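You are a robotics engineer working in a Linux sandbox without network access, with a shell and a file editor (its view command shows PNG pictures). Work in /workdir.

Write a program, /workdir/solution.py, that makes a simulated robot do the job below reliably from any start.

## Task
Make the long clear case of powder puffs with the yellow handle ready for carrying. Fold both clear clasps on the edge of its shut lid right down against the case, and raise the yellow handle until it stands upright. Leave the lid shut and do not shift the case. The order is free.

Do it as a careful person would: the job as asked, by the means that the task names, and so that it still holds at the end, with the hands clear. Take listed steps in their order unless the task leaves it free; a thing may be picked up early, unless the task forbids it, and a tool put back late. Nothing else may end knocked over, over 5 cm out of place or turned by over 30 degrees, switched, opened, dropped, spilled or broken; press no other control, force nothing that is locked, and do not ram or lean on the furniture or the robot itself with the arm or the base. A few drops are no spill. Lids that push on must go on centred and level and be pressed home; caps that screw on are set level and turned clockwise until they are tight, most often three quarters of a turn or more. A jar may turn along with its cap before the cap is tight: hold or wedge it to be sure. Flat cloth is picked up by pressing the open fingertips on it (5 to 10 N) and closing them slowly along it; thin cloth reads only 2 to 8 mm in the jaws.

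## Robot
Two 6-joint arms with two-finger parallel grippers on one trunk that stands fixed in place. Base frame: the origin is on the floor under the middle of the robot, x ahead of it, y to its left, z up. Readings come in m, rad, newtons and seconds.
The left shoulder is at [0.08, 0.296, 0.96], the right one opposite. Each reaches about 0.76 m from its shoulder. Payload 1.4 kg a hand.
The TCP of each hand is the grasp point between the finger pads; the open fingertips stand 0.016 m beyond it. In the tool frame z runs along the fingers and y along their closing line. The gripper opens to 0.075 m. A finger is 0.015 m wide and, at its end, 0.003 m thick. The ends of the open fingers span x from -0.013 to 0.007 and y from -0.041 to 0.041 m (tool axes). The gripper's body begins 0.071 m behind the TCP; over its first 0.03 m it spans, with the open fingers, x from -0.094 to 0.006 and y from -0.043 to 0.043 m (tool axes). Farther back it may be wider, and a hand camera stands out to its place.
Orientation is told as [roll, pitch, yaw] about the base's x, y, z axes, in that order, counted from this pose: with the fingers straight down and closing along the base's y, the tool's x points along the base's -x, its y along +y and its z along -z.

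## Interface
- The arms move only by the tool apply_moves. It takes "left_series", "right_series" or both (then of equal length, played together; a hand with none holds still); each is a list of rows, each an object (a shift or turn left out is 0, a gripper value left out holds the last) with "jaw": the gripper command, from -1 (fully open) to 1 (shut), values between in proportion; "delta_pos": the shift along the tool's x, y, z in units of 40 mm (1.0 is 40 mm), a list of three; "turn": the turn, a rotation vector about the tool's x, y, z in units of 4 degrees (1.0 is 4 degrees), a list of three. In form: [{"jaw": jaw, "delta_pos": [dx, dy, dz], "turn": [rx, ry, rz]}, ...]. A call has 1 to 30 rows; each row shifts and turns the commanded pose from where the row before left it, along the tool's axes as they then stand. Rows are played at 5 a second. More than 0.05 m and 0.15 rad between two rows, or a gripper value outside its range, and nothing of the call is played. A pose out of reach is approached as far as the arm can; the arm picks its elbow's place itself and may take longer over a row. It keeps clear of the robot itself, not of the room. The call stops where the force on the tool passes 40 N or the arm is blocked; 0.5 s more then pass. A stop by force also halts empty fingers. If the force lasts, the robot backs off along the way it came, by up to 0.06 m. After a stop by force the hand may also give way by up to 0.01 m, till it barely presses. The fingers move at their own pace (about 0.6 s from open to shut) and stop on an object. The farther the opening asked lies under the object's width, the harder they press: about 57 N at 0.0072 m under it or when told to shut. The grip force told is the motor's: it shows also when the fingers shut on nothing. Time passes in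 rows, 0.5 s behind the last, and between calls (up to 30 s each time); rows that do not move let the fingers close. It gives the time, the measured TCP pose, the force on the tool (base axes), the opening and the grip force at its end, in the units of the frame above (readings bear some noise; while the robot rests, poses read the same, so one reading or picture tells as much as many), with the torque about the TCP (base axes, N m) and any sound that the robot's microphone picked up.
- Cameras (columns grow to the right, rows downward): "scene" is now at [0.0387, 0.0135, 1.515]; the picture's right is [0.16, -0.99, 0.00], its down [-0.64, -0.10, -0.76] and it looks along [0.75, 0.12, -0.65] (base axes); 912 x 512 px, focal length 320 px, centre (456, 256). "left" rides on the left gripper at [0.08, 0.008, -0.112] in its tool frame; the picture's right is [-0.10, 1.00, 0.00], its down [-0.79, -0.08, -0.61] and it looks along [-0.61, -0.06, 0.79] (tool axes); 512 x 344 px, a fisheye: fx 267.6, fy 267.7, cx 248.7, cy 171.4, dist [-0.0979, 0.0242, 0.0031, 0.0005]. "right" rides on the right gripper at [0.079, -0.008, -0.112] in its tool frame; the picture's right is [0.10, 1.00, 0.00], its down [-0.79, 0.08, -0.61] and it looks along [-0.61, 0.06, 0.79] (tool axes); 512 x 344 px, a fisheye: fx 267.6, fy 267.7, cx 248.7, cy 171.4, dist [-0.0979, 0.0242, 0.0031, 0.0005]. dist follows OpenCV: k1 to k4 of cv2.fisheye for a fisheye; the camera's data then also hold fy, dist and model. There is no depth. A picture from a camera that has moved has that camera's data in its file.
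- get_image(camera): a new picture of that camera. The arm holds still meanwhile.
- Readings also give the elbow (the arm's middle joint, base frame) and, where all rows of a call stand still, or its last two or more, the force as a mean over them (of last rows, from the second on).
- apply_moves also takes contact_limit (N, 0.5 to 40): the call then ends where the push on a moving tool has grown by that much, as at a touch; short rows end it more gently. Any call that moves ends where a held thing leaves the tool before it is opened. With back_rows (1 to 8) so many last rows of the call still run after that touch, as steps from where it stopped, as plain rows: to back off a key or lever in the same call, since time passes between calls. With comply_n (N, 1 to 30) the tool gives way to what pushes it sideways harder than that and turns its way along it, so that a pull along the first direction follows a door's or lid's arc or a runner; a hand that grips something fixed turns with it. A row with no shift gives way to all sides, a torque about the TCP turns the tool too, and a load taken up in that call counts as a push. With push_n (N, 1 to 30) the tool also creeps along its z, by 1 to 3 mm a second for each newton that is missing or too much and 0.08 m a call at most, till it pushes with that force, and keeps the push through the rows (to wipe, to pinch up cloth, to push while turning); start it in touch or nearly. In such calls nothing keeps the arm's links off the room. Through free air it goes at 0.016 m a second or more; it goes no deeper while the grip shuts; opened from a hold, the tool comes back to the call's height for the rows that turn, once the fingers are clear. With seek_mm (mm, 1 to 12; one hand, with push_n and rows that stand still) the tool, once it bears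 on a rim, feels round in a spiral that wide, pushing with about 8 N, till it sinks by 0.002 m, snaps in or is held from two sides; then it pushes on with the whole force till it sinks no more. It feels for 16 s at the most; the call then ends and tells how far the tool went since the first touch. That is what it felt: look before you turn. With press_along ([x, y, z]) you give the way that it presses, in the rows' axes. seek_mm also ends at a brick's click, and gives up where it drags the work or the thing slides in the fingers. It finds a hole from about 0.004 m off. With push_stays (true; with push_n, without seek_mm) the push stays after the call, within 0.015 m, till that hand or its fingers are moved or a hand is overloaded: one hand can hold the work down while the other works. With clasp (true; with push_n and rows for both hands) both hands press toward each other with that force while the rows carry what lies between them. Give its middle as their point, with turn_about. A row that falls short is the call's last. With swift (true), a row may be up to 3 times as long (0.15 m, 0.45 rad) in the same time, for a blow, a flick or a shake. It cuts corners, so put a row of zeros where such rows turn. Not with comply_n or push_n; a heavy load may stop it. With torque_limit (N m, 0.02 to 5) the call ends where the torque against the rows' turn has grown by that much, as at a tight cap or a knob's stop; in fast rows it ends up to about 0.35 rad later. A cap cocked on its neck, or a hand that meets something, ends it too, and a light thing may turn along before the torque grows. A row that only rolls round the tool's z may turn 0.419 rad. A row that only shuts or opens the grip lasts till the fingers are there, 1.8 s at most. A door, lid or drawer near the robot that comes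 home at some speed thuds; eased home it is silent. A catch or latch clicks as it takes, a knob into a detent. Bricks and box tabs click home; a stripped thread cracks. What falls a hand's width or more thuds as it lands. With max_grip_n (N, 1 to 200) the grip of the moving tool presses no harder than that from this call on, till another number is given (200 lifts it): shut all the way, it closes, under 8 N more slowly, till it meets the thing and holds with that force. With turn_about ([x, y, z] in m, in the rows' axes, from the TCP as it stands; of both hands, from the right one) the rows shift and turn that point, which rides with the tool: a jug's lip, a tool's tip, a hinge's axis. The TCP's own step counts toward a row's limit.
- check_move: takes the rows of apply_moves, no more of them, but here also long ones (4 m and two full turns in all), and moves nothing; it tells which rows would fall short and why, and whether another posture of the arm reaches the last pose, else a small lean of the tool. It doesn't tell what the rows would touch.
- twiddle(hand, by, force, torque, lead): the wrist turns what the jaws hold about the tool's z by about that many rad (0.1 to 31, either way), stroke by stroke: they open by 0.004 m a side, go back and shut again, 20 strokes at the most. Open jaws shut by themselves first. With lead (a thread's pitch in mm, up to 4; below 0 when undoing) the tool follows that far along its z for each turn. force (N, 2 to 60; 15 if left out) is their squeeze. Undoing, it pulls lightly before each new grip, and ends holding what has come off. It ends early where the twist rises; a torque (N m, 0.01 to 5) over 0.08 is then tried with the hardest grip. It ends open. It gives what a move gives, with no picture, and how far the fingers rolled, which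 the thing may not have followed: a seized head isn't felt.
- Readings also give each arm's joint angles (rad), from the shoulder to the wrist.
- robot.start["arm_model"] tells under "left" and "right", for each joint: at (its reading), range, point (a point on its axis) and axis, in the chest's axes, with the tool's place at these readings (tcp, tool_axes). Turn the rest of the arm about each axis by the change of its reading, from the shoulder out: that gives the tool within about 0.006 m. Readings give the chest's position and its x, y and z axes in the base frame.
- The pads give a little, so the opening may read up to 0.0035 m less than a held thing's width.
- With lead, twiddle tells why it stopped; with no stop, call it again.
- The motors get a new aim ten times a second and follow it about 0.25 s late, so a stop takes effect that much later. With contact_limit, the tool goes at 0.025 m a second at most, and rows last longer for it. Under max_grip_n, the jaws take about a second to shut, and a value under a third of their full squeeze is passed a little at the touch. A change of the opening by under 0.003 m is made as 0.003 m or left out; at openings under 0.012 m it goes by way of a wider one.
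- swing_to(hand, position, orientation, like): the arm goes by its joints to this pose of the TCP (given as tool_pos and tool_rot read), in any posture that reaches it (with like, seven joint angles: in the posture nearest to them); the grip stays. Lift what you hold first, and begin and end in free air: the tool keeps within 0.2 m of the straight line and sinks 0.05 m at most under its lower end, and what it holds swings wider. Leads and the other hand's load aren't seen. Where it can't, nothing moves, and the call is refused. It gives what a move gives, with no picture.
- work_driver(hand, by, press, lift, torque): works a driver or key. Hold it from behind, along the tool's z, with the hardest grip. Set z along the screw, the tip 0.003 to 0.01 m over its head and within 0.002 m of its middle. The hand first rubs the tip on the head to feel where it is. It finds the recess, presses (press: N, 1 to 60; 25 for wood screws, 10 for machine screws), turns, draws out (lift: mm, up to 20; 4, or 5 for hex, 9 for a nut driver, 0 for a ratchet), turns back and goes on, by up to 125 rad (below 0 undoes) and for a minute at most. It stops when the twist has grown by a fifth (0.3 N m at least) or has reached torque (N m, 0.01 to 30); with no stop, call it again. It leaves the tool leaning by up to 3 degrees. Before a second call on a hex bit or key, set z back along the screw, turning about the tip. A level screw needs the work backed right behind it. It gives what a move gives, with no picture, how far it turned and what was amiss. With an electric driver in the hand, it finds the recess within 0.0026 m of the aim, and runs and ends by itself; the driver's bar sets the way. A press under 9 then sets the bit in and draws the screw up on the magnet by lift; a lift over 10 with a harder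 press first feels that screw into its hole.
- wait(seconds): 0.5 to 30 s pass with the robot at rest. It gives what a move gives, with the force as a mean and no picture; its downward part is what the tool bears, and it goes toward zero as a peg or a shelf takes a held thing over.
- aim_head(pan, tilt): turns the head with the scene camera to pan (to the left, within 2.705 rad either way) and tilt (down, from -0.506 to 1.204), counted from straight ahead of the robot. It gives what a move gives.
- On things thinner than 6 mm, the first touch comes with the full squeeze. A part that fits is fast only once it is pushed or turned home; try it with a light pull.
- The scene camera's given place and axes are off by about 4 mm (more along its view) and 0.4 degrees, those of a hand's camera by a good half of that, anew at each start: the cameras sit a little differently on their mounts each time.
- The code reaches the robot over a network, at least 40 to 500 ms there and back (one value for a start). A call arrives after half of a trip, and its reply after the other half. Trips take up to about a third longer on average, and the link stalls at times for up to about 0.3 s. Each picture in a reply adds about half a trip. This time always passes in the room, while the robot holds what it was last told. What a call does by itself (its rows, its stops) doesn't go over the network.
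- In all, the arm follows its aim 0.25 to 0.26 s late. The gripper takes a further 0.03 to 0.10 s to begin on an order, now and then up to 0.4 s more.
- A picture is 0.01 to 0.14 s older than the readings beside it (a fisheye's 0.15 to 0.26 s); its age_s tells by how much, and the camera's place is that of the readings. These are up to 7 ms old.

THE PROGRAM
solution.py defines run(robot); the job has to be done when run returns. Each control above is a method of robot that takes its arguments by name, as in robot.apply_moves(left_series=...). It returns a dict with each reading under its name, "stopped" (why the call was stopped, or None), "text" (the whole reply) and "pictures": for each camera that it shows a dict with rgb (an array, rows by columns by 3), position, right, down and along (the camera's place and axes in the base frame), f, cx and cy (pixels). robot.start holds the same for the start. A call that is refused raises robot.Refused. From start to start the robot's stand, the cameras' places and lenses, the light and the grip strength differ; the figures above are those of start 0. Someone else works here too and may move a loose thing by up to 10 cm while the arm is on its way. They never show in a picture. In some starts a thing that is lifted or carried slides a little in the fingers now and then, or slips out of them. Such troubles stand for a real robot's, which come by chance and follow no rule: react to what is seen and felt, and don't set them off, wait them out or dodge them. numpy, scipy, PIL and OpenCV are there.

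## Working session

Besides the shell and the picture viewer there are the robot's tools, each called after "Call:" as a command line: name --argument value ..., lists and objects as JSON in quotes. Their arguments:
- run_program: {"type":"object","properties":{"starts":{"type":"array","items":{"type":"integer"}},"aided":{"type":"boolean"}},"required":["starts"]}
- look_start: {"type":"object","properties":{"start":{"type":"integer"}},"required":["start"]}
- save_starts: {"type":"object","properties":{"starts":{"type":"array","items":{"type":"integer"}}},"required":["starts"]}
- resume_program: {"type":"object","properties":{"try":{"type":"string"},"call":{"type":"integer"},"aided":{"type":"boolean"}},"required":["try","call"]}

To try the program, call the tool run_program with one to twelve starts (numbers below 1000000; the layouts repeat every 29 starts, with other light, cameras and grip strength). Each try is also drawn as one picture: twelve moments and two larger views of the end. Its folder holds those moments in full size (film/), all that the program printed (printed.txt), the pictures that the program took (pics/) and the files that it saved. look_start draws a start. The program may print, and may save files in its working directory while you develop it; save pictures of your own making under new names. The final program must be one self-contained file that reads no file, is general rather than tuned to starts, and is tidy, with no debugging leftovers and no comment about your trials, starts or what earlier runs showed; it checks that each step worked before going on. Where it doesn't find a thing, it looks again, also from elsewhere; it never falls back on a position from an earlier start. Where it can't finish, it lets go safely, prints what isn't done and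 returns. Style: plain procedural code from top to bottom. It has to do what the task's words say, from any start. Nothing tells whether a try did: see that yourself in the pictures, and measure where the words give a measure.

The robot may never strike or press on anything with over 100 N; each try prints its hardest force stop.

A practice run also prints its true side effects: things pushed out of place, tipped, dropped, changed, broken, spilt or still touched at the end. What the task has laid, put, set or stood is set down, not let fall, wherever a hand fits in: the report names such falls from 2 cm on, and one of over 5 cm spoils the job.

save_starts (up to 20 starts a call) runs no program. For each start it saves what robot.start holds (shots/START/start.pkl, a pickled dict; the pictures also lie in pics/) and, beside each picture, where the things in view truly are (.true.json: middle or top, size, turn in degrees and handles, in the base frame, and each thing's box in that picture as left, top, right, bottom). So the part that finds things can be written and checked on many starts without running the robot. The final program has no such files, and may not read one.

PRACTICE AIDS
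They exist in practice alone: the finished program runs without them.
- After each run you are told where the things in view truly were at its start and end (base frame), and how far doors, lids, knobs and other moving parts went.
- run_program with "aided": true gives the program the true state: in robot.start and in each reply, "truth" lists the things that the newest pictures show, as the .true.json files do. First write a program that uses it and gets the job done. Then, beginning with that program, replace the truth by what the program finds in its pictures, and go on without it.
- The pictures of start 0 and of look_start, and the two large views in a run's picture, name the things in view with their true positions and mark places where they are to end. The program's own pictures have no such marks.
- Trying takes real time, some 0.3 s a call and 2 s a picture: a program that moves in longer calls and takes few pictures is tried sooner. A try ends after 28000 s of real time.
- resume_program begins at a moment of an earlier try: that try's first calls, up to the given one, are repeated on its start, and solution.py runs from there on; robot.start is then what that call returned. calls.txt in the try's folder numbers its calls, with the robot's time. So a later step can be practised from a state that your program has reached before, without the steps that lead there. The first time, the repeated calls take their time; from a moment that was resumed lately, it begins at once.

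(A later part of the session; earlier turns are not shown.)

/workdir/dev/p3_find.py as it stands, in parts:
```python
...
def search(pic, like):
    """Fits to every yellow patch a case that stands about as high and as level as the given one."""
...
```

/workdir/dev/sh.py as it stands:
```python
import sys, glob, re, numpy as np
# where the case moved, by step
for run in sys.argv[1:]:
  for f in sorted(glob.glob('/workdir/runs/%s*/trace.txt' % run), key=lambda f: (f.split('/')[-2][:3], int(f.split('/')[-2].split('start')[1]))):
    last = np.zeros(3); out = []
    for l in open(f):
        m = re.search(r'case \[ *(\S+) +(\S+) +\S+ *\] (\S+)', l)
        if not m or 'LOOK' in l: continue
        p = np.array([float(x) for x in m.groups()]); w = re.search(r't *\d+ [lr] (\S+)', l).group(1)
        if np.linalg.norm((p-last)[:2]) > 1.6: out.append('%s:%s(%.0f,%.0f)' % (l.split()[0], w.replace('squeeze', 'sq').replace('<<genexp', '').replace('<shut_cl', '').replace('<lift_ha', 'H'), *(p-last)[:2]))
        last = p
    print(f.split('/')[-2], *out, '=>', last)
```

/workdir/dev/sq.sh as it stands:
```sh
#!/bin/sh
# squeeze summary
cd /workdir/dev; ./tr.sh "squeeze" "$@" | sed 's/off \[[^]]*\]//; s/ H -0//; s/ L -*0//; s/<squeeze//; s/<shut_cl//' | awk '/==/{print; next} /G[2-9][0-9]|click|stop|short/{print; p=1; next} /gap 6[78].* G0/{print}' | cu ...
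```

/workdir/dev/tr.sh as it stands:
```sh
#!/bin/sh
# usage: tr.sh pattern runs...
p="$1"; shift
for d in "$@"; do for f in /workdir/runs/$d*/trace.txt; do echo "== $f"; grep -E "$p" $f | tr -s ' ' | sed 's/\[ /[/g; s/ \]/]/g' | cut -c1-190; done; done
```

Call:
run_program --starts '[3163,24,0,33,613,19,30,1]' --aided true

```text
start 3163: the program ran to its end; ended at 84 s after 39 calls; force stops 0; side effects: none; picture: runs/040_start3163/film.png
truly, at the start (base frame, m): left clasp middle [0.455, 0.065, 0.817], turned to 74.8 degrees (shut 0.0, open 100.0); carry handle middle [0.572, 0.077, 0.829], turned to -0.0 degrees (shut 0.0, open 90.0); stained powder puff middle [0.46, 0.136, 0.779]; powder puff middle [0.468, 0.128, 0.778]; powder puff middle [0.478, 0.125, 0.779]; powder puff middle [0.484, 0.12, 0.78]; powder puff middle [0.492, 0.104, 0.777]; powder puff middle [0.501, 0.101, 0.776]; powder puff middle [0.508, 0.096, 0.78]; powder puff middle [0.51, 0.086, 0.777]; puff case lid middle [0.552, 0.057, 0.822], turned to -0.0 degrees (shut 0.0, open 184.0); powder puff middle [0.525, 0.084, 0.778]; powder puff middle [0.525, 0.071, 0.777]; powder puff middle [0.543, 0.068, 0.779]; powder puff middle [0.543, 0.057, 0.777]; puff case middle [0.55, 0.055, 0.779], turned -45.0 degrees
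truly, at the end (base frame, m): left clasp middle [0.461, 0.07, 0.807], turned to -0.0 degrees (shut 0.0, open 100.0); right clasp middle [0.566, -0.034, 0.807], turned to -0.0 degrees (shut 0.0, open 100.0); carry handle middle [0.573, 0.078, 0.829], turned to -0.0 degrees (shut 0.0, open 90.0); powder compact lid middle [0.243, 0.614, 0.799], turned to 110.0 degrees (shut 0.0, open 125.0); powder compact middle [0.198, 0.58, 0.756], turned -53.0 degrees; stained powder puff middle [0.461, 0.137, 0.779]; powder puff middle [0.47, 0.129, 0.778]; powder puff middle [0.479, 0.126, 0.779]; powder puff middle [0.485, 0.121, 0.78]; powder puff middle [0.493, 0.105, 0.777]; swatch tile middle [0.078, 0.658, 0.753], turned -41.0 degrees; powder puff middle [0.503, 0.102, 0.776]; powder puff middle [0.509, 0.097, 0.78]; powder puff middle [0.512, 0.087, 0.777]
truly, parts that move: left clasp turns from 0 (shut) to 100 (open) degrees: 74.8 at the start, -0 to 74.8 on the way, -0 at the end; carry handle turns from 0 (shut) to 90 (open) degrees: -0 at the start, -0 to -0 on the way, -0 at the end; puff case lid turns from 0 (shut) to 184 (open) degrees: -0 at the start, -0 to 0.1 on the way, -0 at the end; powder compact lid turns from 0 (shut) to 125 (open) degrees: 110 at the start, 110 to 110 on the way, 110 at the end; right clasp turns from 0 (shut) to 100 (open) degrees: 74.8 at the start, -0 to 74.8 on the way, -0 at the end
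Both clasps clicked shut and the handle stands upright.

start 24: the program ran to its end; ended at 93 s after 41 calls; force stops 0; side effects: none; picture: runs/040_start24/film.png
truly, at the start (base frame, m): left clasp middle [0.455, 0.065, 0.817], turned to 74.8 degrees (shut 0.0, open 100.0); carry handle middle [0.572, 0.077, 0.829], turned to -0.0 degrees (shut 0.0, open 90.0); stained powder puff middle [0.46, 0.136, 0.779]; powder puff middle [0.468, 0.128, 0.778]; powder puff middle [0.478, 0.125, 0.779]; powder puff middle [0.484, 0.12, 0.78]; powder puff middle [0.492, 0.104, 0.777]; powder puff middle [0.501, 0.101, 0.776]; powder puff middle [0.508, 0.096, 0.78]; powder puff middle [0.51, 0.086, 0.777]; puff case lid middle [0.552, 0.057, 0.822], turned to -0.0 degrees (shut 0.0, open 184.0); powder puff middle [0.525, 0.084, 0.778]; powder puff middle [0.525, 0.071, 0.777]; powder puff middle [0.543, 0.068, 0.779]; powder puff middle [0.543, 0.057, 0.777]; puff case middle [0.55, 0.055, 0.779], turned -45.0 degrees
truly, at the end (base frame, m): left clasp middle [0.461, 0.07, 0.807], turned to -0.0 degrees (shut 0.0, open 100.0); right clasp middle [0.566, -0.034, 0.807], turned to -0.0 degrees (shut 0.0, open 100.0); carry handle middle [0.573, 0.078, 0.829], turned to -0.0 degrees (shut 0.0, open 90.0); powder compact lid middle [0.243, 0.614, 0.799], turned to 110.0 degrees (shut 0.0, open 125.0); powder compact middle [0.198, 0.58, 0.756], turned -53.0 degrees; stained powder puff middle [0.461, 0.137, 0.779]; powder puff middle [0.469, 0.129, 0.778]; powder puff middle [0.479, 0.126, 0.779]; powder puff middle [0.485, 0.121, 0.78]; powder puff middle [0.493, 0.105, 0.777]; powder puff middle [0.502, 0.102, 0.776]; powder puff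 middle [0.509, 0.097, 0.78]; powder puff middle [0.511, 0.087, 0.777]; powder puff middle [0.526, 0.084, 0.778]
truly, parts that move: left clasp turns from 0 (shut) to 100 (open) degrees: 74.8 at the start, -0 to 74.8 on the way, -0 at the end; carry handle turns from 0 (shut) to 90 (open) degrees: -0 at the start, -0 to -0 on the way, -0 at the end; puff case lid turns from 0 (shut) to 184 (open) degrees: -0 at the start, -0 to -0 on the way, -0 at the end; powder compact lid turns from 0 (shut) to 125 (open) degrees: 110 at the start, 110 to 110 on the way, 110 at the end; right clasp turns from 0 (shut) to 100 (open) degrees: 74.8 at the start, -0 to 74.8 on the way, -0 at the end
Both clasps clicked shut and the handle stands upright.

start 0: the program ran to its end; ended at 89 s after 41 calls; force stops 0; side effects: none; picture: runs/040_start0/film.png
truly, at the start (base frame, m): carry handle middle [0.572, 0.148, 0.829], turned to -0.0 degrees (shut 0.0, open 90.0); stained powder puff middle [0.46, 0.207, 0.779]; powder puff middle [0.469, 0.198, 0.778]; powder puff middle [0.478, 0.196, 0.779]; powder puff middle [0.484, 0.191, 0.78]; powder puff middle [0.492, 0.174, 0.777]; powder puff middle [0.501, 0.172, 0.776]; powder puff middle [0.508, 0.167, 0.78]; powder puff middle [0.51, 0.157, 0.777]; powder puff middle [0.525, 0.154, 0.778]; puff case lid middle [0.552, 0.127, 0.822], turned to -0.0 degrees (shut 0.0, open 184.0); powder puff middle [0.525, 0.142, 0.777]; powder puff middle [0.543, 0.139, 0.779]; powder puff middle [0.543, 0.127, 0.777]; puff case middle [0.55, 0.125, 0.779], turned -45.0 degrees; powder puff middle [0.554, 0.115, 0.775]
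truly, at the end (base frame, m): left clasp middle [0.462, 0.142, 0.807], turned to -0.0 degrees (shut 0.0, open 100.0); right clasp middle [0.567, 0.037, 0.807], turned to -0.0 degrees (shut 0.0, open 100.0); carry handle middle [0.575, 0.15, 0.829], turned to -0.0 degrees (shut 0.0, open 90.0); stained powder puff middle [0.463, 0.209, 0.779]; powder puff middle [0.471, 0.2, 0.778]; powder puff middle [0.48, 0.198, 0.779]; powder puff middle [0.487, 0.192, 0.78]; powder compact lid middle [0.243, 0.685, 0.799], turned to 110.0 degrees (shut 0.0, open 125.0); powder puff middle [0.494, 0.176, 0.777]; powder compact middle [0.198, 0.651, 0.756], turned -53.0 degrees; powder puff middle [0.504, 0.174, 0.776]; powder puff middle [0.51, 0.169, 0.78]; powder puff middle [0.513, 0.159, 0.777]; powder puff middle [0.528, 0.156, 0.778]; powder puff middle [0.528, 0.144, 0.777]; puff case lid middle [0.554, 0.129, 0.822], turned to -0.0 degrees (shut 0.0, open 184.0)
truly, parts that move: carry handle turns from 0 (shut) to 90 (open) degrees: -0 at the start, -0 to -0 on the way, -0 at the end; puff case lid turns from 0 (shut) to 184 (open) degrees: -0 at the start, -0 to -0 on the way, -0 at the end; powder compact lid turns from 0 (shut) to 125 (open) degrees: 110 at the start, 110 to 110 on the way, 110 at the end; left clasp turns from 0 (shut) to 100 (open) degrees: 74.8 at the start, -0 to 74.8 on the way, -0 at the end; right clasp turns from 0 (shut) to 100 (open) degrees: 74.8 at the start, -0 to 74.8 on the way, -0 at the end
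Both clasps clicked shut and the handle stands upright.

start 33: the program ran to its end; ended at 78 s after 40 calls; force stops 0; side effects: none; picture: runs/040_start33/film.png
truly, at the start (base frame, m): left clasp middle [0.42, 0.029, 0.817], turned to 74.8 degrees (shut 0.0, open 100.0); right clasp middle [0.524, -0.075, 0.817], turned to 74.8 degrees (shut 0.0, open 100.0); carry handle middle [0.537, 0.042, 0.829], turned to -0.0 degrees (shut 0.0, open 90.0); stained powder puff middle [0.425, 0.101, 0.779]; powder puff middle [0.433, 0.093, 0.778]; powder puff middle [0.443, 0.09, 0.779]; powder puff middle [0.449, 0.085, 0.78]; powder puff middle [0.457, 0.068, 0.777]; powder puff middle [0.466, 0.066, 0.776]; powder puff middle [0.472, 0.061, 0.78]; powder puff middle [0.475, 0.051, 0.777]; powder puff middle [0.49, 0.048, 0.778]; puff case lid middle [0.516, 0.021, 0.822], turned to -0.0 degrees (shut 0.0, open 184.0); powder puff middle [0.49, 0.036, 0.777]; powder puff middle [0.508, 0.033, 0.779]; powder puff middle [0.508, 0.021, 0.777]
truly, at the end (base frame, m): left clasp middle [0.426, 0.035, 0.807], turned to -0.0 degrees (shut 0.0, open 100.0); right clasp middle [0.531, -0.07, 0.807], turned to -0.0 degrees (shut 0.0, open 100.0); carry handle middle [0.538, 0.043, 0.829], turned to -0.0 degrees (shut 0.0, open 90.0); powder compact lid middle [0.208, 0.579, 0.799], turned to 110.0 degrees (shut 0.0, open 125.0); powder compact middle [0.162, 0.545, 0.756], turned -53.0 degrees; stained powder puff middle [0.426, 0.102, 0.779]; powder puff middle [0.434, 0.093, 0.778]; powder puff middle [0.444, 0.091, 0.779]; powder puff middle [0.45, 0.085, 0.78]; powder puff middle [0.458, 0.069, 0.777]; swatch tile middle [0.042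, 0.622, 0.753], turned -41.0 degrees; powder puff middle [0.467, 0.067, 0.776]; powder puff middle [0.474, 0.062, 0.78]; powder puff middle [0.476, 0.052, 0.777]; locking flap middle [0.693, 0.385, 0.893], turned to -0.0 degrees (shut 0.0, open 100.0)
truly, parts that move: left clasp turns from 0 (shut) to 100 (open) degrees: 74.8 at the start, -0 to 74.8 on the way, -0 at the end; right clasp turns from 0 (shut) to 100 (open) degrees: 74.8 at the start, -0 to 74.8 on the way, -0 at the end; carry handle turns from 0 (shut) to 90 (open) degrees: -0 at the start, -0 to -0 on the way, -0 at the end; puff case lid turns from 0 (shut) to 184 (open) degrees: -0 at the start, -0 to -0 on the way, -0 at the end; powder compact lid turns from 0 (shut) to 125 (open) degrees: 110 at the start, 110 to 110 on the way, 110 at the end; locking flap turns from 0 (shut) to 100 (open) degrees: -0 at the start, -0 to -0 on the way, -0 at the end
Both clasps clicked shut and the handle stands upright.

start 613: the program ran to its end; ended at 96 s after 43 calls; force stops 0; side effects: none; picture: runs/040_start613/film.png
truly, at the start (base frame, m): left clasp middle [0.42, 0.029, 0.817], turned to 74.8 degrees (shut 0.0, open 100.0); right clasp middle [0.524, -0.075, 0.817], turned to 74.8 degrees (shut 0.0, open 100.0); carry handle middle [0.537, 0.042, 0.829], turned to -0.0 degrees (shut 0.0, open 90.0); stained powder puff middle [0.425, 0.101, 0.779]; powder puff middle [0.433, 0.093, 0.778]; powder puff middle [0.443, 0.09, 0.779]; powder puff middle [0.449, 0.085, 0.78]; powder puff middle [0.457, 0.068, 0.777]; powder puff middle [0.466, 0.066, 0.776]; powder puff middle [0.472, 0.061, 0.78]; powder puff middle [0.475, 0.051, 0.777]; powder puff middle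 [0.49, 0.048, 0.778]; puff case lid middle [0.516, 0.021, 0.822], turned to -0.0 degrees (shut 0.0, open 184.0); powder puff middle [0.49, 0.036, 0.777]; powder puff middle [0.508, 0.033, 0.779]; powder puff middle [0.508, 0.021, 0.777]
truly, at the end (base frame, m): left clasp middle [0.425, 0.034, 0.807], turned to -0.0 degrees (shut 0.0, open 100.0); right clasp middle [0.53, -0.07, 0.807], turned to -0.0 degrees (shut 0.0, open 100.0); carry handle middle [0.537, 0.042, 0.829], turned to -0.0 degrees (shut 0.0, open 90.0); powder compact lid middle [0.208, 0.579, 0.799], turned to 110.0 degrees (shut 0.0, open 125.0); powder compact middle [0.162, 0.545, 0.756], turned -53.0 degrees; stained powder puff middle [0.426, 0.101, 0.779]; powder puff middle [0.434, 0.093, 0.778]; powder puff middle [0.443, 0.09, 0.779]; powder puff middle [0.449, 0.085, 0.78]; powder puff middle [0.457, 0.069, 0.777]; swatch tile middle [0.042, 0.622, 0.753], turned -41.0 degrees; powder puff middle [0.467, 0.066, 0.776]; powder puff middle [0.473, 0.061, 0.78]; powder puff middle [0.476, 0.051, 0.777]; locking flap middle [0.693, 0.385, 0.893], turned to -0.0 degrees (shut 0.0, open 100.0); powder puff middle [0.491, 0.049, 0.778]
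truly, parts that move: left clasp turns from 0 (shut) to 100 (open) degrees: 74.8 at the start, -0 to 74.8 on the way, -0 at the end; right clasp turns from 0 (shut) to 100 (open) degrees: 74.8 at the start, -0 to 74.8 on the way, -0 at the end; carry handle turns from 0 (shut) to 90 (open) degrees: -0 at the start, -0 to -0 on the way, -0 at the end; puff case lid turns from 0 (shut) to 184 (open) degrees: -0 at the start, -0 to -0 on the way, -0 at the end; powder compact lid turns from 0 (shut) to 125 (open) degrees: 110 at the start, 110 to 110 on the way, 110 at the end; locking flap turns from 0 (shut) to 100 (open) degrees: -0 at the start, -0 to -0 on the way, -0 at the end
Both clasps clicked shut and the handle stands upright.

start 19: the program ran to its end; ended at 81 s after 39 calls; force stops 0; side effects: none; picture: runs/040_start19/film.png
truly, at the start (base frame, m): carry handle middle [0.572, 0.077, 0.829], turned to -0.0 degrees (shut 0.0, open 90.0); stained powder puff middle [0.46, 0.136, 0.779]; powder puff middle [0.469, 0.128, 0.778]; powder puff middle [0.478, 0.125, 0.779]; powder puff middle [0.484, 0.12, 0.78]; powder puff middle [0.492, 0.104, 0.777]; powder puff middle [0.501, 0.101, 0.776]; powder puff middle [0.508, 0.096, 0.78]; powder puff middle [0.51, 0.086, 0.777]; puff case lid middle [0.552, 0.057, 0.822], turned to -0.0 degrees (shut 0.0, open 184.0); powder puff middle [0.525, 0.083, 0.778]; powder puff middle [0.525, 0.071, 0.777]; powder puff middle [0.543, 0.068, 0.779]; powder puff middle [0.543, 0.056, 0.777]; powder puff middle [0.566, 0.028, 0.777]; powder puff middle [0.554, 0.044, 0.775]
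truly, at the end (base frame, m): left clasp middle [0.461, 0.07, 0.807], turned to -0.0 degrees (shut 0.0, open 100.0); right clasp middle [0.566, -0.034, 0.807], turned to -0.0 degrees (shut 0.0, open 100.0); carry handle middle [0.574, 0.078, 0.829], turned to -0.0 degrees (shut 0.0, open 90.0); powder compact lid middle [0.243, 0.614, 0.799], turned to 110.0 degrees (shut 0.0, open 125.0); powder compact middle [0.198, 0.58, 0.756], turned -53.0 degrees; stained powder puff middle [0.462, 0.137, 0.779]; powder puff middle [0.47, 0.129, 0.778]; powder puff middle [0.479, 0.126, 0.779]; powder puff middle [0.486, 0.121, 0.78]; powder puff middle [0.494, 0.105, 0.777]; swatch tile middle [0.078, 0.658, 0.753], turned -41.0 degrees; powder puff middle [0.503, 0.102, 0.776]; powder puff middle [0.509, 0.097, 0.78]; powder puff middle [0.512, 0.087, 0.777]
truly, parts that move: carry handle turns from 0 (shut) to 90 (open) degrees: -0 at the start, -0 to -0 on the way, -0 at the end; puff case lid turns from 0 (shut) to 184 (open) degrees: -0 at the start, -0 to -0 on the way, -0 at the end; powder compact lid turns from 0 (shut) to 125 (open) degrees: 110 at the start, 110 to 110 on the way, 110 at the end; left clasp turns from 0 (shut) to 100 (open) degrees: 74.8 at the start, -0 to 74.8 on the way, -0 at the end; right clasp turns from 0 (shut) to 100 (open) degrees: 74.8 at the start, -0 to 74.8 on the way, -0 at the end
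Both clasps clicked shut and the handle stands upright.

start 30: the program ran to its end; ended at 79 s after 39 calls; force stops 0; side effects: none; picture: runs/040_start30/film.png
truly, at the start (base frame, m): left clasp middle [0.42, 0.029, 0.817], turned to 74.8 degrees (shut 0.0, open 100.0); carry handle middle [0.537, 0.042, 0.829], turned to -0.0 degrees (shut 0.0, open 90.0); stained powder puff middle [0.425, 0.101, 0.779]; puff case lid middle [0.516, 0.021, 0.822], turned to -0.0 degrees (shut 0.0, open 184.0); powder puff middle [0.433, 0.093, 0.778]; powder puff middle [0.443, 0.09, 0.779]; powder puff middle [0.449, 0.085, 0.78]; powder puff middle [0.475, 0.051, 0.777]; powder puff middle [0.49, 0.036, 0.777]; powder puff middle [0.457, 0.068, 0.777]; powder puff middle [0.472, 0.061, 0.78]; powder puff middle [0.508, 0.021, 0.777]; powder puff middle [0.466, 0.066, 0.776]; powder puff middle [0.49, 0.048, 0.778]; powder puff middle [0.519, 0.009, 0.775]; powder puff middle [0.508, 0.033, 0.779]
truly, at the end (base frame, m): left clasp middle [0.425, 0.035, 0.807], turned to -0.0 degrees (shut 0.0, open 100.0); right clasp middle [0.53, -0.07, 0.807], turned to -0.0 degrees (shut 0.0, open 100.0); carry handle middle [0.538, 0.043, 0.829], turned to -0.0 degrees (shut 0.0, open 90.0); powder compact lid middle [0.208, 0.579, 0.799], turned to 110.0 degrees (shut 0.0, open 125.0); powder compact middle [0.162, 0.545, 0.756], turned -53.0 degrees; stained powder puff middle [0.426, 0.102, 0.779]; powder puff middle [0.434, 0.093, 0.778]; powder puff middle [0.443, 0.091, 0.779]; powder puff middle [0.45, 0.086, 0.78]; powder puff middle [0.458, 0.069, 0.777]; powder puff middle [0.467, 0.067, 0.776]; swatch tile middle [0.042, 0.622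, 0.753], turned -41.0 degrees; lipstick cap middle [0.134, 0.714, 0.801], turned -44.0 degrees; powder puff middle [0.473, 0.062, 0.78]; powder puff middle [0.476, 0.052, 0.777]; lipstick middle [0.134, 0.714, 0.783], turned -44.0 degrees
truly, parts that move: left clasp turns from 0 (shut) to 100 (open) degrees: 74.8 at the start, -0 to 74.8 on the way, -0 at the end; carry handle turns from 0 (shut) to 90 (open) degrees: -0 at the start, -0 to -0 on the way, -0 at the end; puff case lid turns from 0 (shut) to 184 (open) degrees: -0 at the start, -0 to -0 on the way, -0 at the end; powder compact lid turns from 0 (shut) to 125 (open) degrees: 110 at the start, 110 to 110 on the way, 110 at the end; right clasp turns from 0 (shut) to 100 (open) degrees: 74.8 at the start, -0 to 74.8 on the way, -0 at the end
Both clasps clicked shut and the handle stands upright.

start 1: the program ran to its end; ended at 83 s after 40 calls; force stops 0; side effects: none; picture: runs/040_start1/film.png
truly, at the start (base frame, m): left clasp middle [0.42, 0.029, 0.817], turned to 74.8 degrees (shut 0.0, open 100.0); right clasp middle [0.524, -0.075, 0.817], turned to 74.8 degrees (shut 0.0, open 100.0); carry handle middle [0.537, 0.042, 0.829], turned to -0.0 degrees (shut 0.0, open 90.0); stained powder puff middle [0.425, 0.101, 0.779]; powder puff middle [0.433, 0.093, 0.778]; powder puff middle [0.443, 0.09, 0.779]; powder puff middle [0.449, 0.085, 0.78]; powder puff middle [0.457, 0.068, 0.777]; powder puff middle [0.466, 0.066, 0.776]; powder puff middle [0.472, 0.061, 0.78]; powder puff middle [0.475, 0.051, 0.777]; powder puff middle [0.49, 0.048, 0.778]; puff case lid middle [0.516, 0.021, 0.822], turned to -0.0 degrees (shut 0.0, open 184.0); powder puff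 middle [0.49, 0.036, 0.777]; powder puff middle [0.508, 0.033, 0.779]; powder puff middle [0.508, 0.021, 0.777]
truly, at the end (base frame, m): left clasp middle [0.425, 0.034, 0.807], turned to -0.0 degrees (shut 0.0, open 100.0); right clasp middle [0.53, -0.071, 0.807], turned to -0.0 degrees (shut 0.0, open 100.0); carry handle middle [0.537, 0.042, 0.829], turned to -0.0 degrees (shut 0.0, open 90.0); powder compact lid middle [0.208, 0.579, 0.799], turned to 110.0 degrees (shut 0.0, open 125.0); powder compact middle [0.162, 0.545, 0.756], turned -53.0 degrees; stained powder puff middle [0.425, 0.101, 0.779]; powder puff middle [0.434, 0.092, 0.778]; powder puff middle [0.443, 0.09, 0.779]; powder puff middle [0.449, 0.085, 0.78]; powder puff middle [0.457, 0.068, 0.777]; swatch tile middle [0.042, 0.622, 0.753], turned -41.0 degrees; powder puff middle [0.467, 0.066, 0.776]; powder puff middle [0.473, 0.061, 0.78]; lipstick middle [0.134, 0.714, 0.783], turned -44.0 degrees; powder puff middle [0.476, 0.051, 0.777]; locking flap middle [0.693, 0.385, 0.893], turned to -0.0 degrees (shut 0.0, open 100.0)
truly, parts that move: left clasp turns from 0 (shut) to 100 (open) degrees: 74.8 at the start, -0 to 74.8 on the way, -0 at the end; right clasp turns from 0 (shut) to 100 (open) degrees: 74.8 at the start, -0 to 74.8 on the way, -0 at the end; carry handle turns from 0 (shut) to 90 (open) degrees: -0 at the start, -0 to -0 on the way, -0 at the end; puff case lid turns from 0 (shut) to 184 (open) degrees: -0 at the start, -0 to -0 on the way, -0 at the end; powder compact lid turns from 0 (shut) to 125 (open) degrees: 110 at the start, 110 to 110 on the way, 110 at the end; locking flap turns from 0 (shut) to 100 (open) degrees: -0 at the start, -0 to -0 on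 the way, -0 at the end
Both clasps clicked shut and the handle stands upright.
```

```bash
cd /workdir/dev && python3 sh.py 040 | cut -c1-220; ./sq.sh 040 | grep -vE "G(0|1[0-2]) "
```

```text
040_start0 15:press<sq(-1,2) => [0.  2.8 0.4]
040_start1 => [0.  1.4 0.4]
040_start19 => [0.  1.4 0. ]
040_start24 => [0.  1.4 0. ]
040_start30 => [0.  1.4 0. ]
040_start33 => [0.  2.8 0.4]
040_start613 => [0.  1.4 0. ]
040_start3163 => [0.  1.4 0.4]
== /workdir/runs/040_start0/trace.txt
 14 t 31 r grip tip [-82.6 -41.4 -35.5]  F [0. -3. 20.] gap 64.0 G27 | case [0. 0. 0.] 0.0 C [15.9 74.7] E155,101
 15 t 34 r press tip [-82.6 -37.3 -36.7]  F [1. -6. 22.] gap 60.8 G31 | case [-0.7 2.1 1.] 0.0 C [0.8 74.7] E167,94
 16 t 35 r grip tip [-82.6 -37. -36.8]  F [-0. -6. 21.] gap 60.8 G31 | case [-0.7 2.1 0.] 0.0 C [0.8 74.7] E166,94
 17 t 37 r press tip [-82.9 -37.7 -37.7]  F [-1. -0. 22.] gap 60.0 G31 | case [-0.7 2.1 0.] 0.0 C [-0. 74.7] heard: click E165,106
 33 t 70 r grip tip [66.7 -38.4 -33.8]  F [-0. -6. 20.] gap 63.6 G32 | case [-0.7 2.1 0.] 0.0 C [-0. 9.3] E156,89
 34 t 73 r press tip [66.7 -36.4 -34.8]  F [-1. -3. 22.] gap 61.6 G29 | case [0. 2.8 0.] 0.4 C [-0. 0.6] heard: click E162,106
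== /workdir/runs/040_start1/trace.txt
 14 t 31 r grip tip [-83.2 -42.3 -38.6]  F [-0. -4. 22.] gap 64.4 G33 | case [0. 0. 0.] 0.0 C [9.5 74.8] E146,98
 15 t 33 r press tip [-81.6 -40.2 -39.6]  F [1. -2. 25.] gap 62.3 G28 | case [0. 0. 0.] 0.0 C [-0. 74.8] heard: click E148,99
 32 t 66 r grip tip [68.7 -38.5 -33.7]  F [-1. -4. 23.] gap 64.0 G33 | case [0. 1.4 0.] 0.4 C [-0. 9.6] E154,90
 33 t 68 r press tip [69.5 -38.2 -39.]  F [-0. -3. 24.] gap 61.9 G29 | case [0. 1.4 0.] 0.4 C [-0. 0.7] heard: click E155,99
== /workdir/runs/040_start19/trace.txt
 14 t 30 r grip tip [-81.8 -39.3 -35.5]  F [-0. -4. 22.] gap 62.4 G30 | case [0. 0. 0.] 0.0 C [8.9 74.8] E157,94
 15 t 32 r press tip [-81.4 -38.7 -40.7]  F [1. -1. 23.] gap 60.1 G27 | case [0. 0. 0.] 0.0 C [-0. 74.8] heard: click E159,104
 31 t 64 r grip tip [70.4 -38. -32.2]  F [-1. -6. 20.] gap 60.8 G29 | case [0. 1.4 0.] 0.4 C [-0. 9.3] E157,97
 32 t 66 r press tip [70.2 -36.2 -33.8]  F [1. -2. 24.] gap 58.9 G28 | case [0. 1.4 0.] 0.4 C [-0. -0.] heard: click E169,104
== /workdir/runs/040_start24/trace.txt
 14 t 33 r grip tip [-83.2 -40.5 -37.1]  F [0. -6. 22.] gap 62.5 G30 | case [0. 0. 0.] 0.0 C [17.8 74.8] E155,90
 15 t 35 r press tip [-82. -38.5 -41.1]  F [-0. -4. 22.] gap 59.7 G28 | case [0. 0. 0.] 0.0 C [3.5 74.8] E160,96
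 16 t 36 r grip tip [-82.3 -38.4 -41.1]  F [-2. -7. 23.] gap 59.7 G32 | case [0. 0. 0.] 0.0 C [3.4 74.8] E159,97
 17 t 38 r press tip [-82.2 -38.4 -42.2]  F [-0. -2. 26.] gap 58.3 G29 | case [0. 0. 0.] 0.0 C [-0. 74.8] heard: click E169,107
 33 t 75 r grip tip [68.9 -36.7 -32.5]  F [-1. -3. 21.] gap 63.0 G31 | case [0. 1.4 0.] 0.4 C [-0. 9.3] E164,94
 34 t 77 r press tip [69. -34.4 -33.6]  F [1. -2. 23.] gap 60.7 G29 | case [0. 1.4 0.] 0.4 C [-0. -0.] heard: click E161,108
== /workdir/runs/040_start30/trace.txt
 14 t 30 r grip tip [-85.5 -43.8 -38.5]  F [0. -3. 22.] gap 62.3 G33 | case [0. 1.4 0.] 0.0 C [10.4 74.8] E144,93
 15 t 32 r press tip [-83.6 -41.7 -39.9]  F [-0. -3. 24.] gap 60.0 G28 | case [0. 1.4 0.] 0.0 C [0.5 74.8] heard: click E153,86
 31 t 62 r grip tip [67.2 -38. -32.7]  F [1. -0. 22.] gap 63.1 G32 | case [0. 1.4 0.] 0.0 C [-0. 8.3] E156,86
 32 t 64 r press tip [68.5 -38.7 -39.3]  F [-0. -3. 24.] gap 61.2 G29 | case [0. 1.4 0.] 0.0 C [-0. -0.] heard: click E159,92
== /workdir/runs/040_start3163/trace.txt
 14 t 31 r grip tip [-82.7 -41.2 -36.6]  F [-1. -1. 22.] gap 64.6 G30 | case [0. 0. 0.] 0.0 C [8.9 74.8] E153,90
 15 t 33 r press tip [-85. -41.5 -42.8]  F [-1. -4. 23.] gap 62.3 G33 | case [0. 0. 0.] 0.0 C [-0. 74.8] heard: click E157,102
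 31 t 66 r grip tip [70.2 -38.5 -35.4]  F [-2. -2. 20.] gap 64.9 G30 | case [0. 1.4 0.] 0.4 C [-0. 7.9] E154,93
 32 t 68 r press tip [68.6 -38.1 -36.9]  F [-1. -0. 25.] gap 61.4 G28 | case [0. 1.4 0.] 0.4 C [-0. -0.] heard: click E163,113
== /workdir/runs/040_start33/trace.txt
 15 t 30 r grip tip [-79.4 -40.3 -36.5]  F [1. -6. 24.] gap 59.4 G31 | case [-0.7 0.7 0.] 0.0 C [9.9 74.8] E154,94
 16 t 32 r press tip [-78.6 -37.9 -38.3]  F [-0. -3. 24.] gap 57.1 G31 | case [-0.7 0.7 0.] 0.0 C [-0. 74.7] heard: click E157,95
 32 t 63 r grip tip [70.3 -38.6 -35.6]  F [-2. -6. 23.] gap 60.7 G32 | case [0. 1.4 0.] 0.0 C [-0. 9.1] E158,92
 33 t 65 r press tip [69.7 -35.8 -37.2]  F [-2. -4. 25.] gap 58.7 G31 | case [0. 1.4 0.] 0.4 C [-0. -0.] heard: click E160,107
== /workdir/runs/040_start613/trace.txt
 14 t 33 r grip tip [-80.8 -40.4 -36.9]  F [0. -7. 22.] gap 60.7 G32 | case [-0.7 0.7 0.] 0.0 C [15.6 74.7] E152,95
 15 t 36 r press tip [-80.4 -38.1 -38.6]  F [-1. -4. 24.] gap 58.5 G30 | case [0. 1.4 0.] 0.0 C [4.1 74.7] E156,99
 16 t 37 r grip tip [-80.4 -38.1 -38.6]  F [-0. -5. 24.] gap 58.5 G31 | case [0. 1.4 0.] 0.0 C [4.1 74.7] E156,99
 17 t 39 r press tip [-80.4 -36.9 -39.6]  F [1. -3. 24.] gap 57.4 G29 | case [0. 1.4 0.] 0.0 C [-0. 74.7] heard: click E154,106
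 33 t 74 r grip tip [70.1 -39.8 -35.4]  F [-2. -8. 22.] gap 60.4 G32 | case [0. 1.4 0.] 0.0 C [-0. 14.8] E154,90
 34 t 77 r press tip [70.5 -37.7 -37.2]  F [-0. -4. 24.] gap 58.2 G31 | case [0. 1.4 0.] 0.0 C [-0. 3.8] E164,106
 35 t 78 r grip tip [70.5 -37.7 -37.2]  F [-1. -4. 24.] gap 58.2 G31 | case [0. 1.4 0.] 0.0 C [-0. 3.7] E164,106
 36 t 80 r press tip [70.2 -36.7 -38.]  F [0. -2. 25.] gap 57.2 G30 | case [0. 1.4 0.] 0.4 C [-0. -0.] heard: click E160,118
```

```bash
cd /workdir/runs && for f in 02[4-9]*/trace.txt 03*/trace.txt; do python3 - "$f" <<'EOF'
import sys,re
f=sys.argv[1]; out=[]; n=0; on=False
for l in open(f):
    if 'grip<squeeze' in l and re.search(r' G[34]\d',l) and not on: on=True; n=0
    if on and 'press<squeeze' in l: n+=1
    if on and ('click' in l or re.search(r' G1?\d ',l)): out.append('%d%s'%(n,'' if 'click' in l else '!')); on=False
if any(int(o.rstrip('!'))>=2 or '!' in o for o in out): print(f.split('/')[0], out)
EOF
done
```

```text
024_start5 ['2', '2']
024_start7 ['2', '1']
025_start1 ['4', '4']
025_start5 ['1', '2']
025_start7 ['1', '3']
026_start4 ['4', '4']
027_start10 ['4', '1']
027_start11 ['3', '1']
027_start12 ['4', '2']
027_start13 ['4', '3']
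027_start14 ['2', '2']
027_start15 ['4', '1']
027_start16 ['3', '1']
027_start9 ['3', '1']
036_start33 ['2', '1']
```

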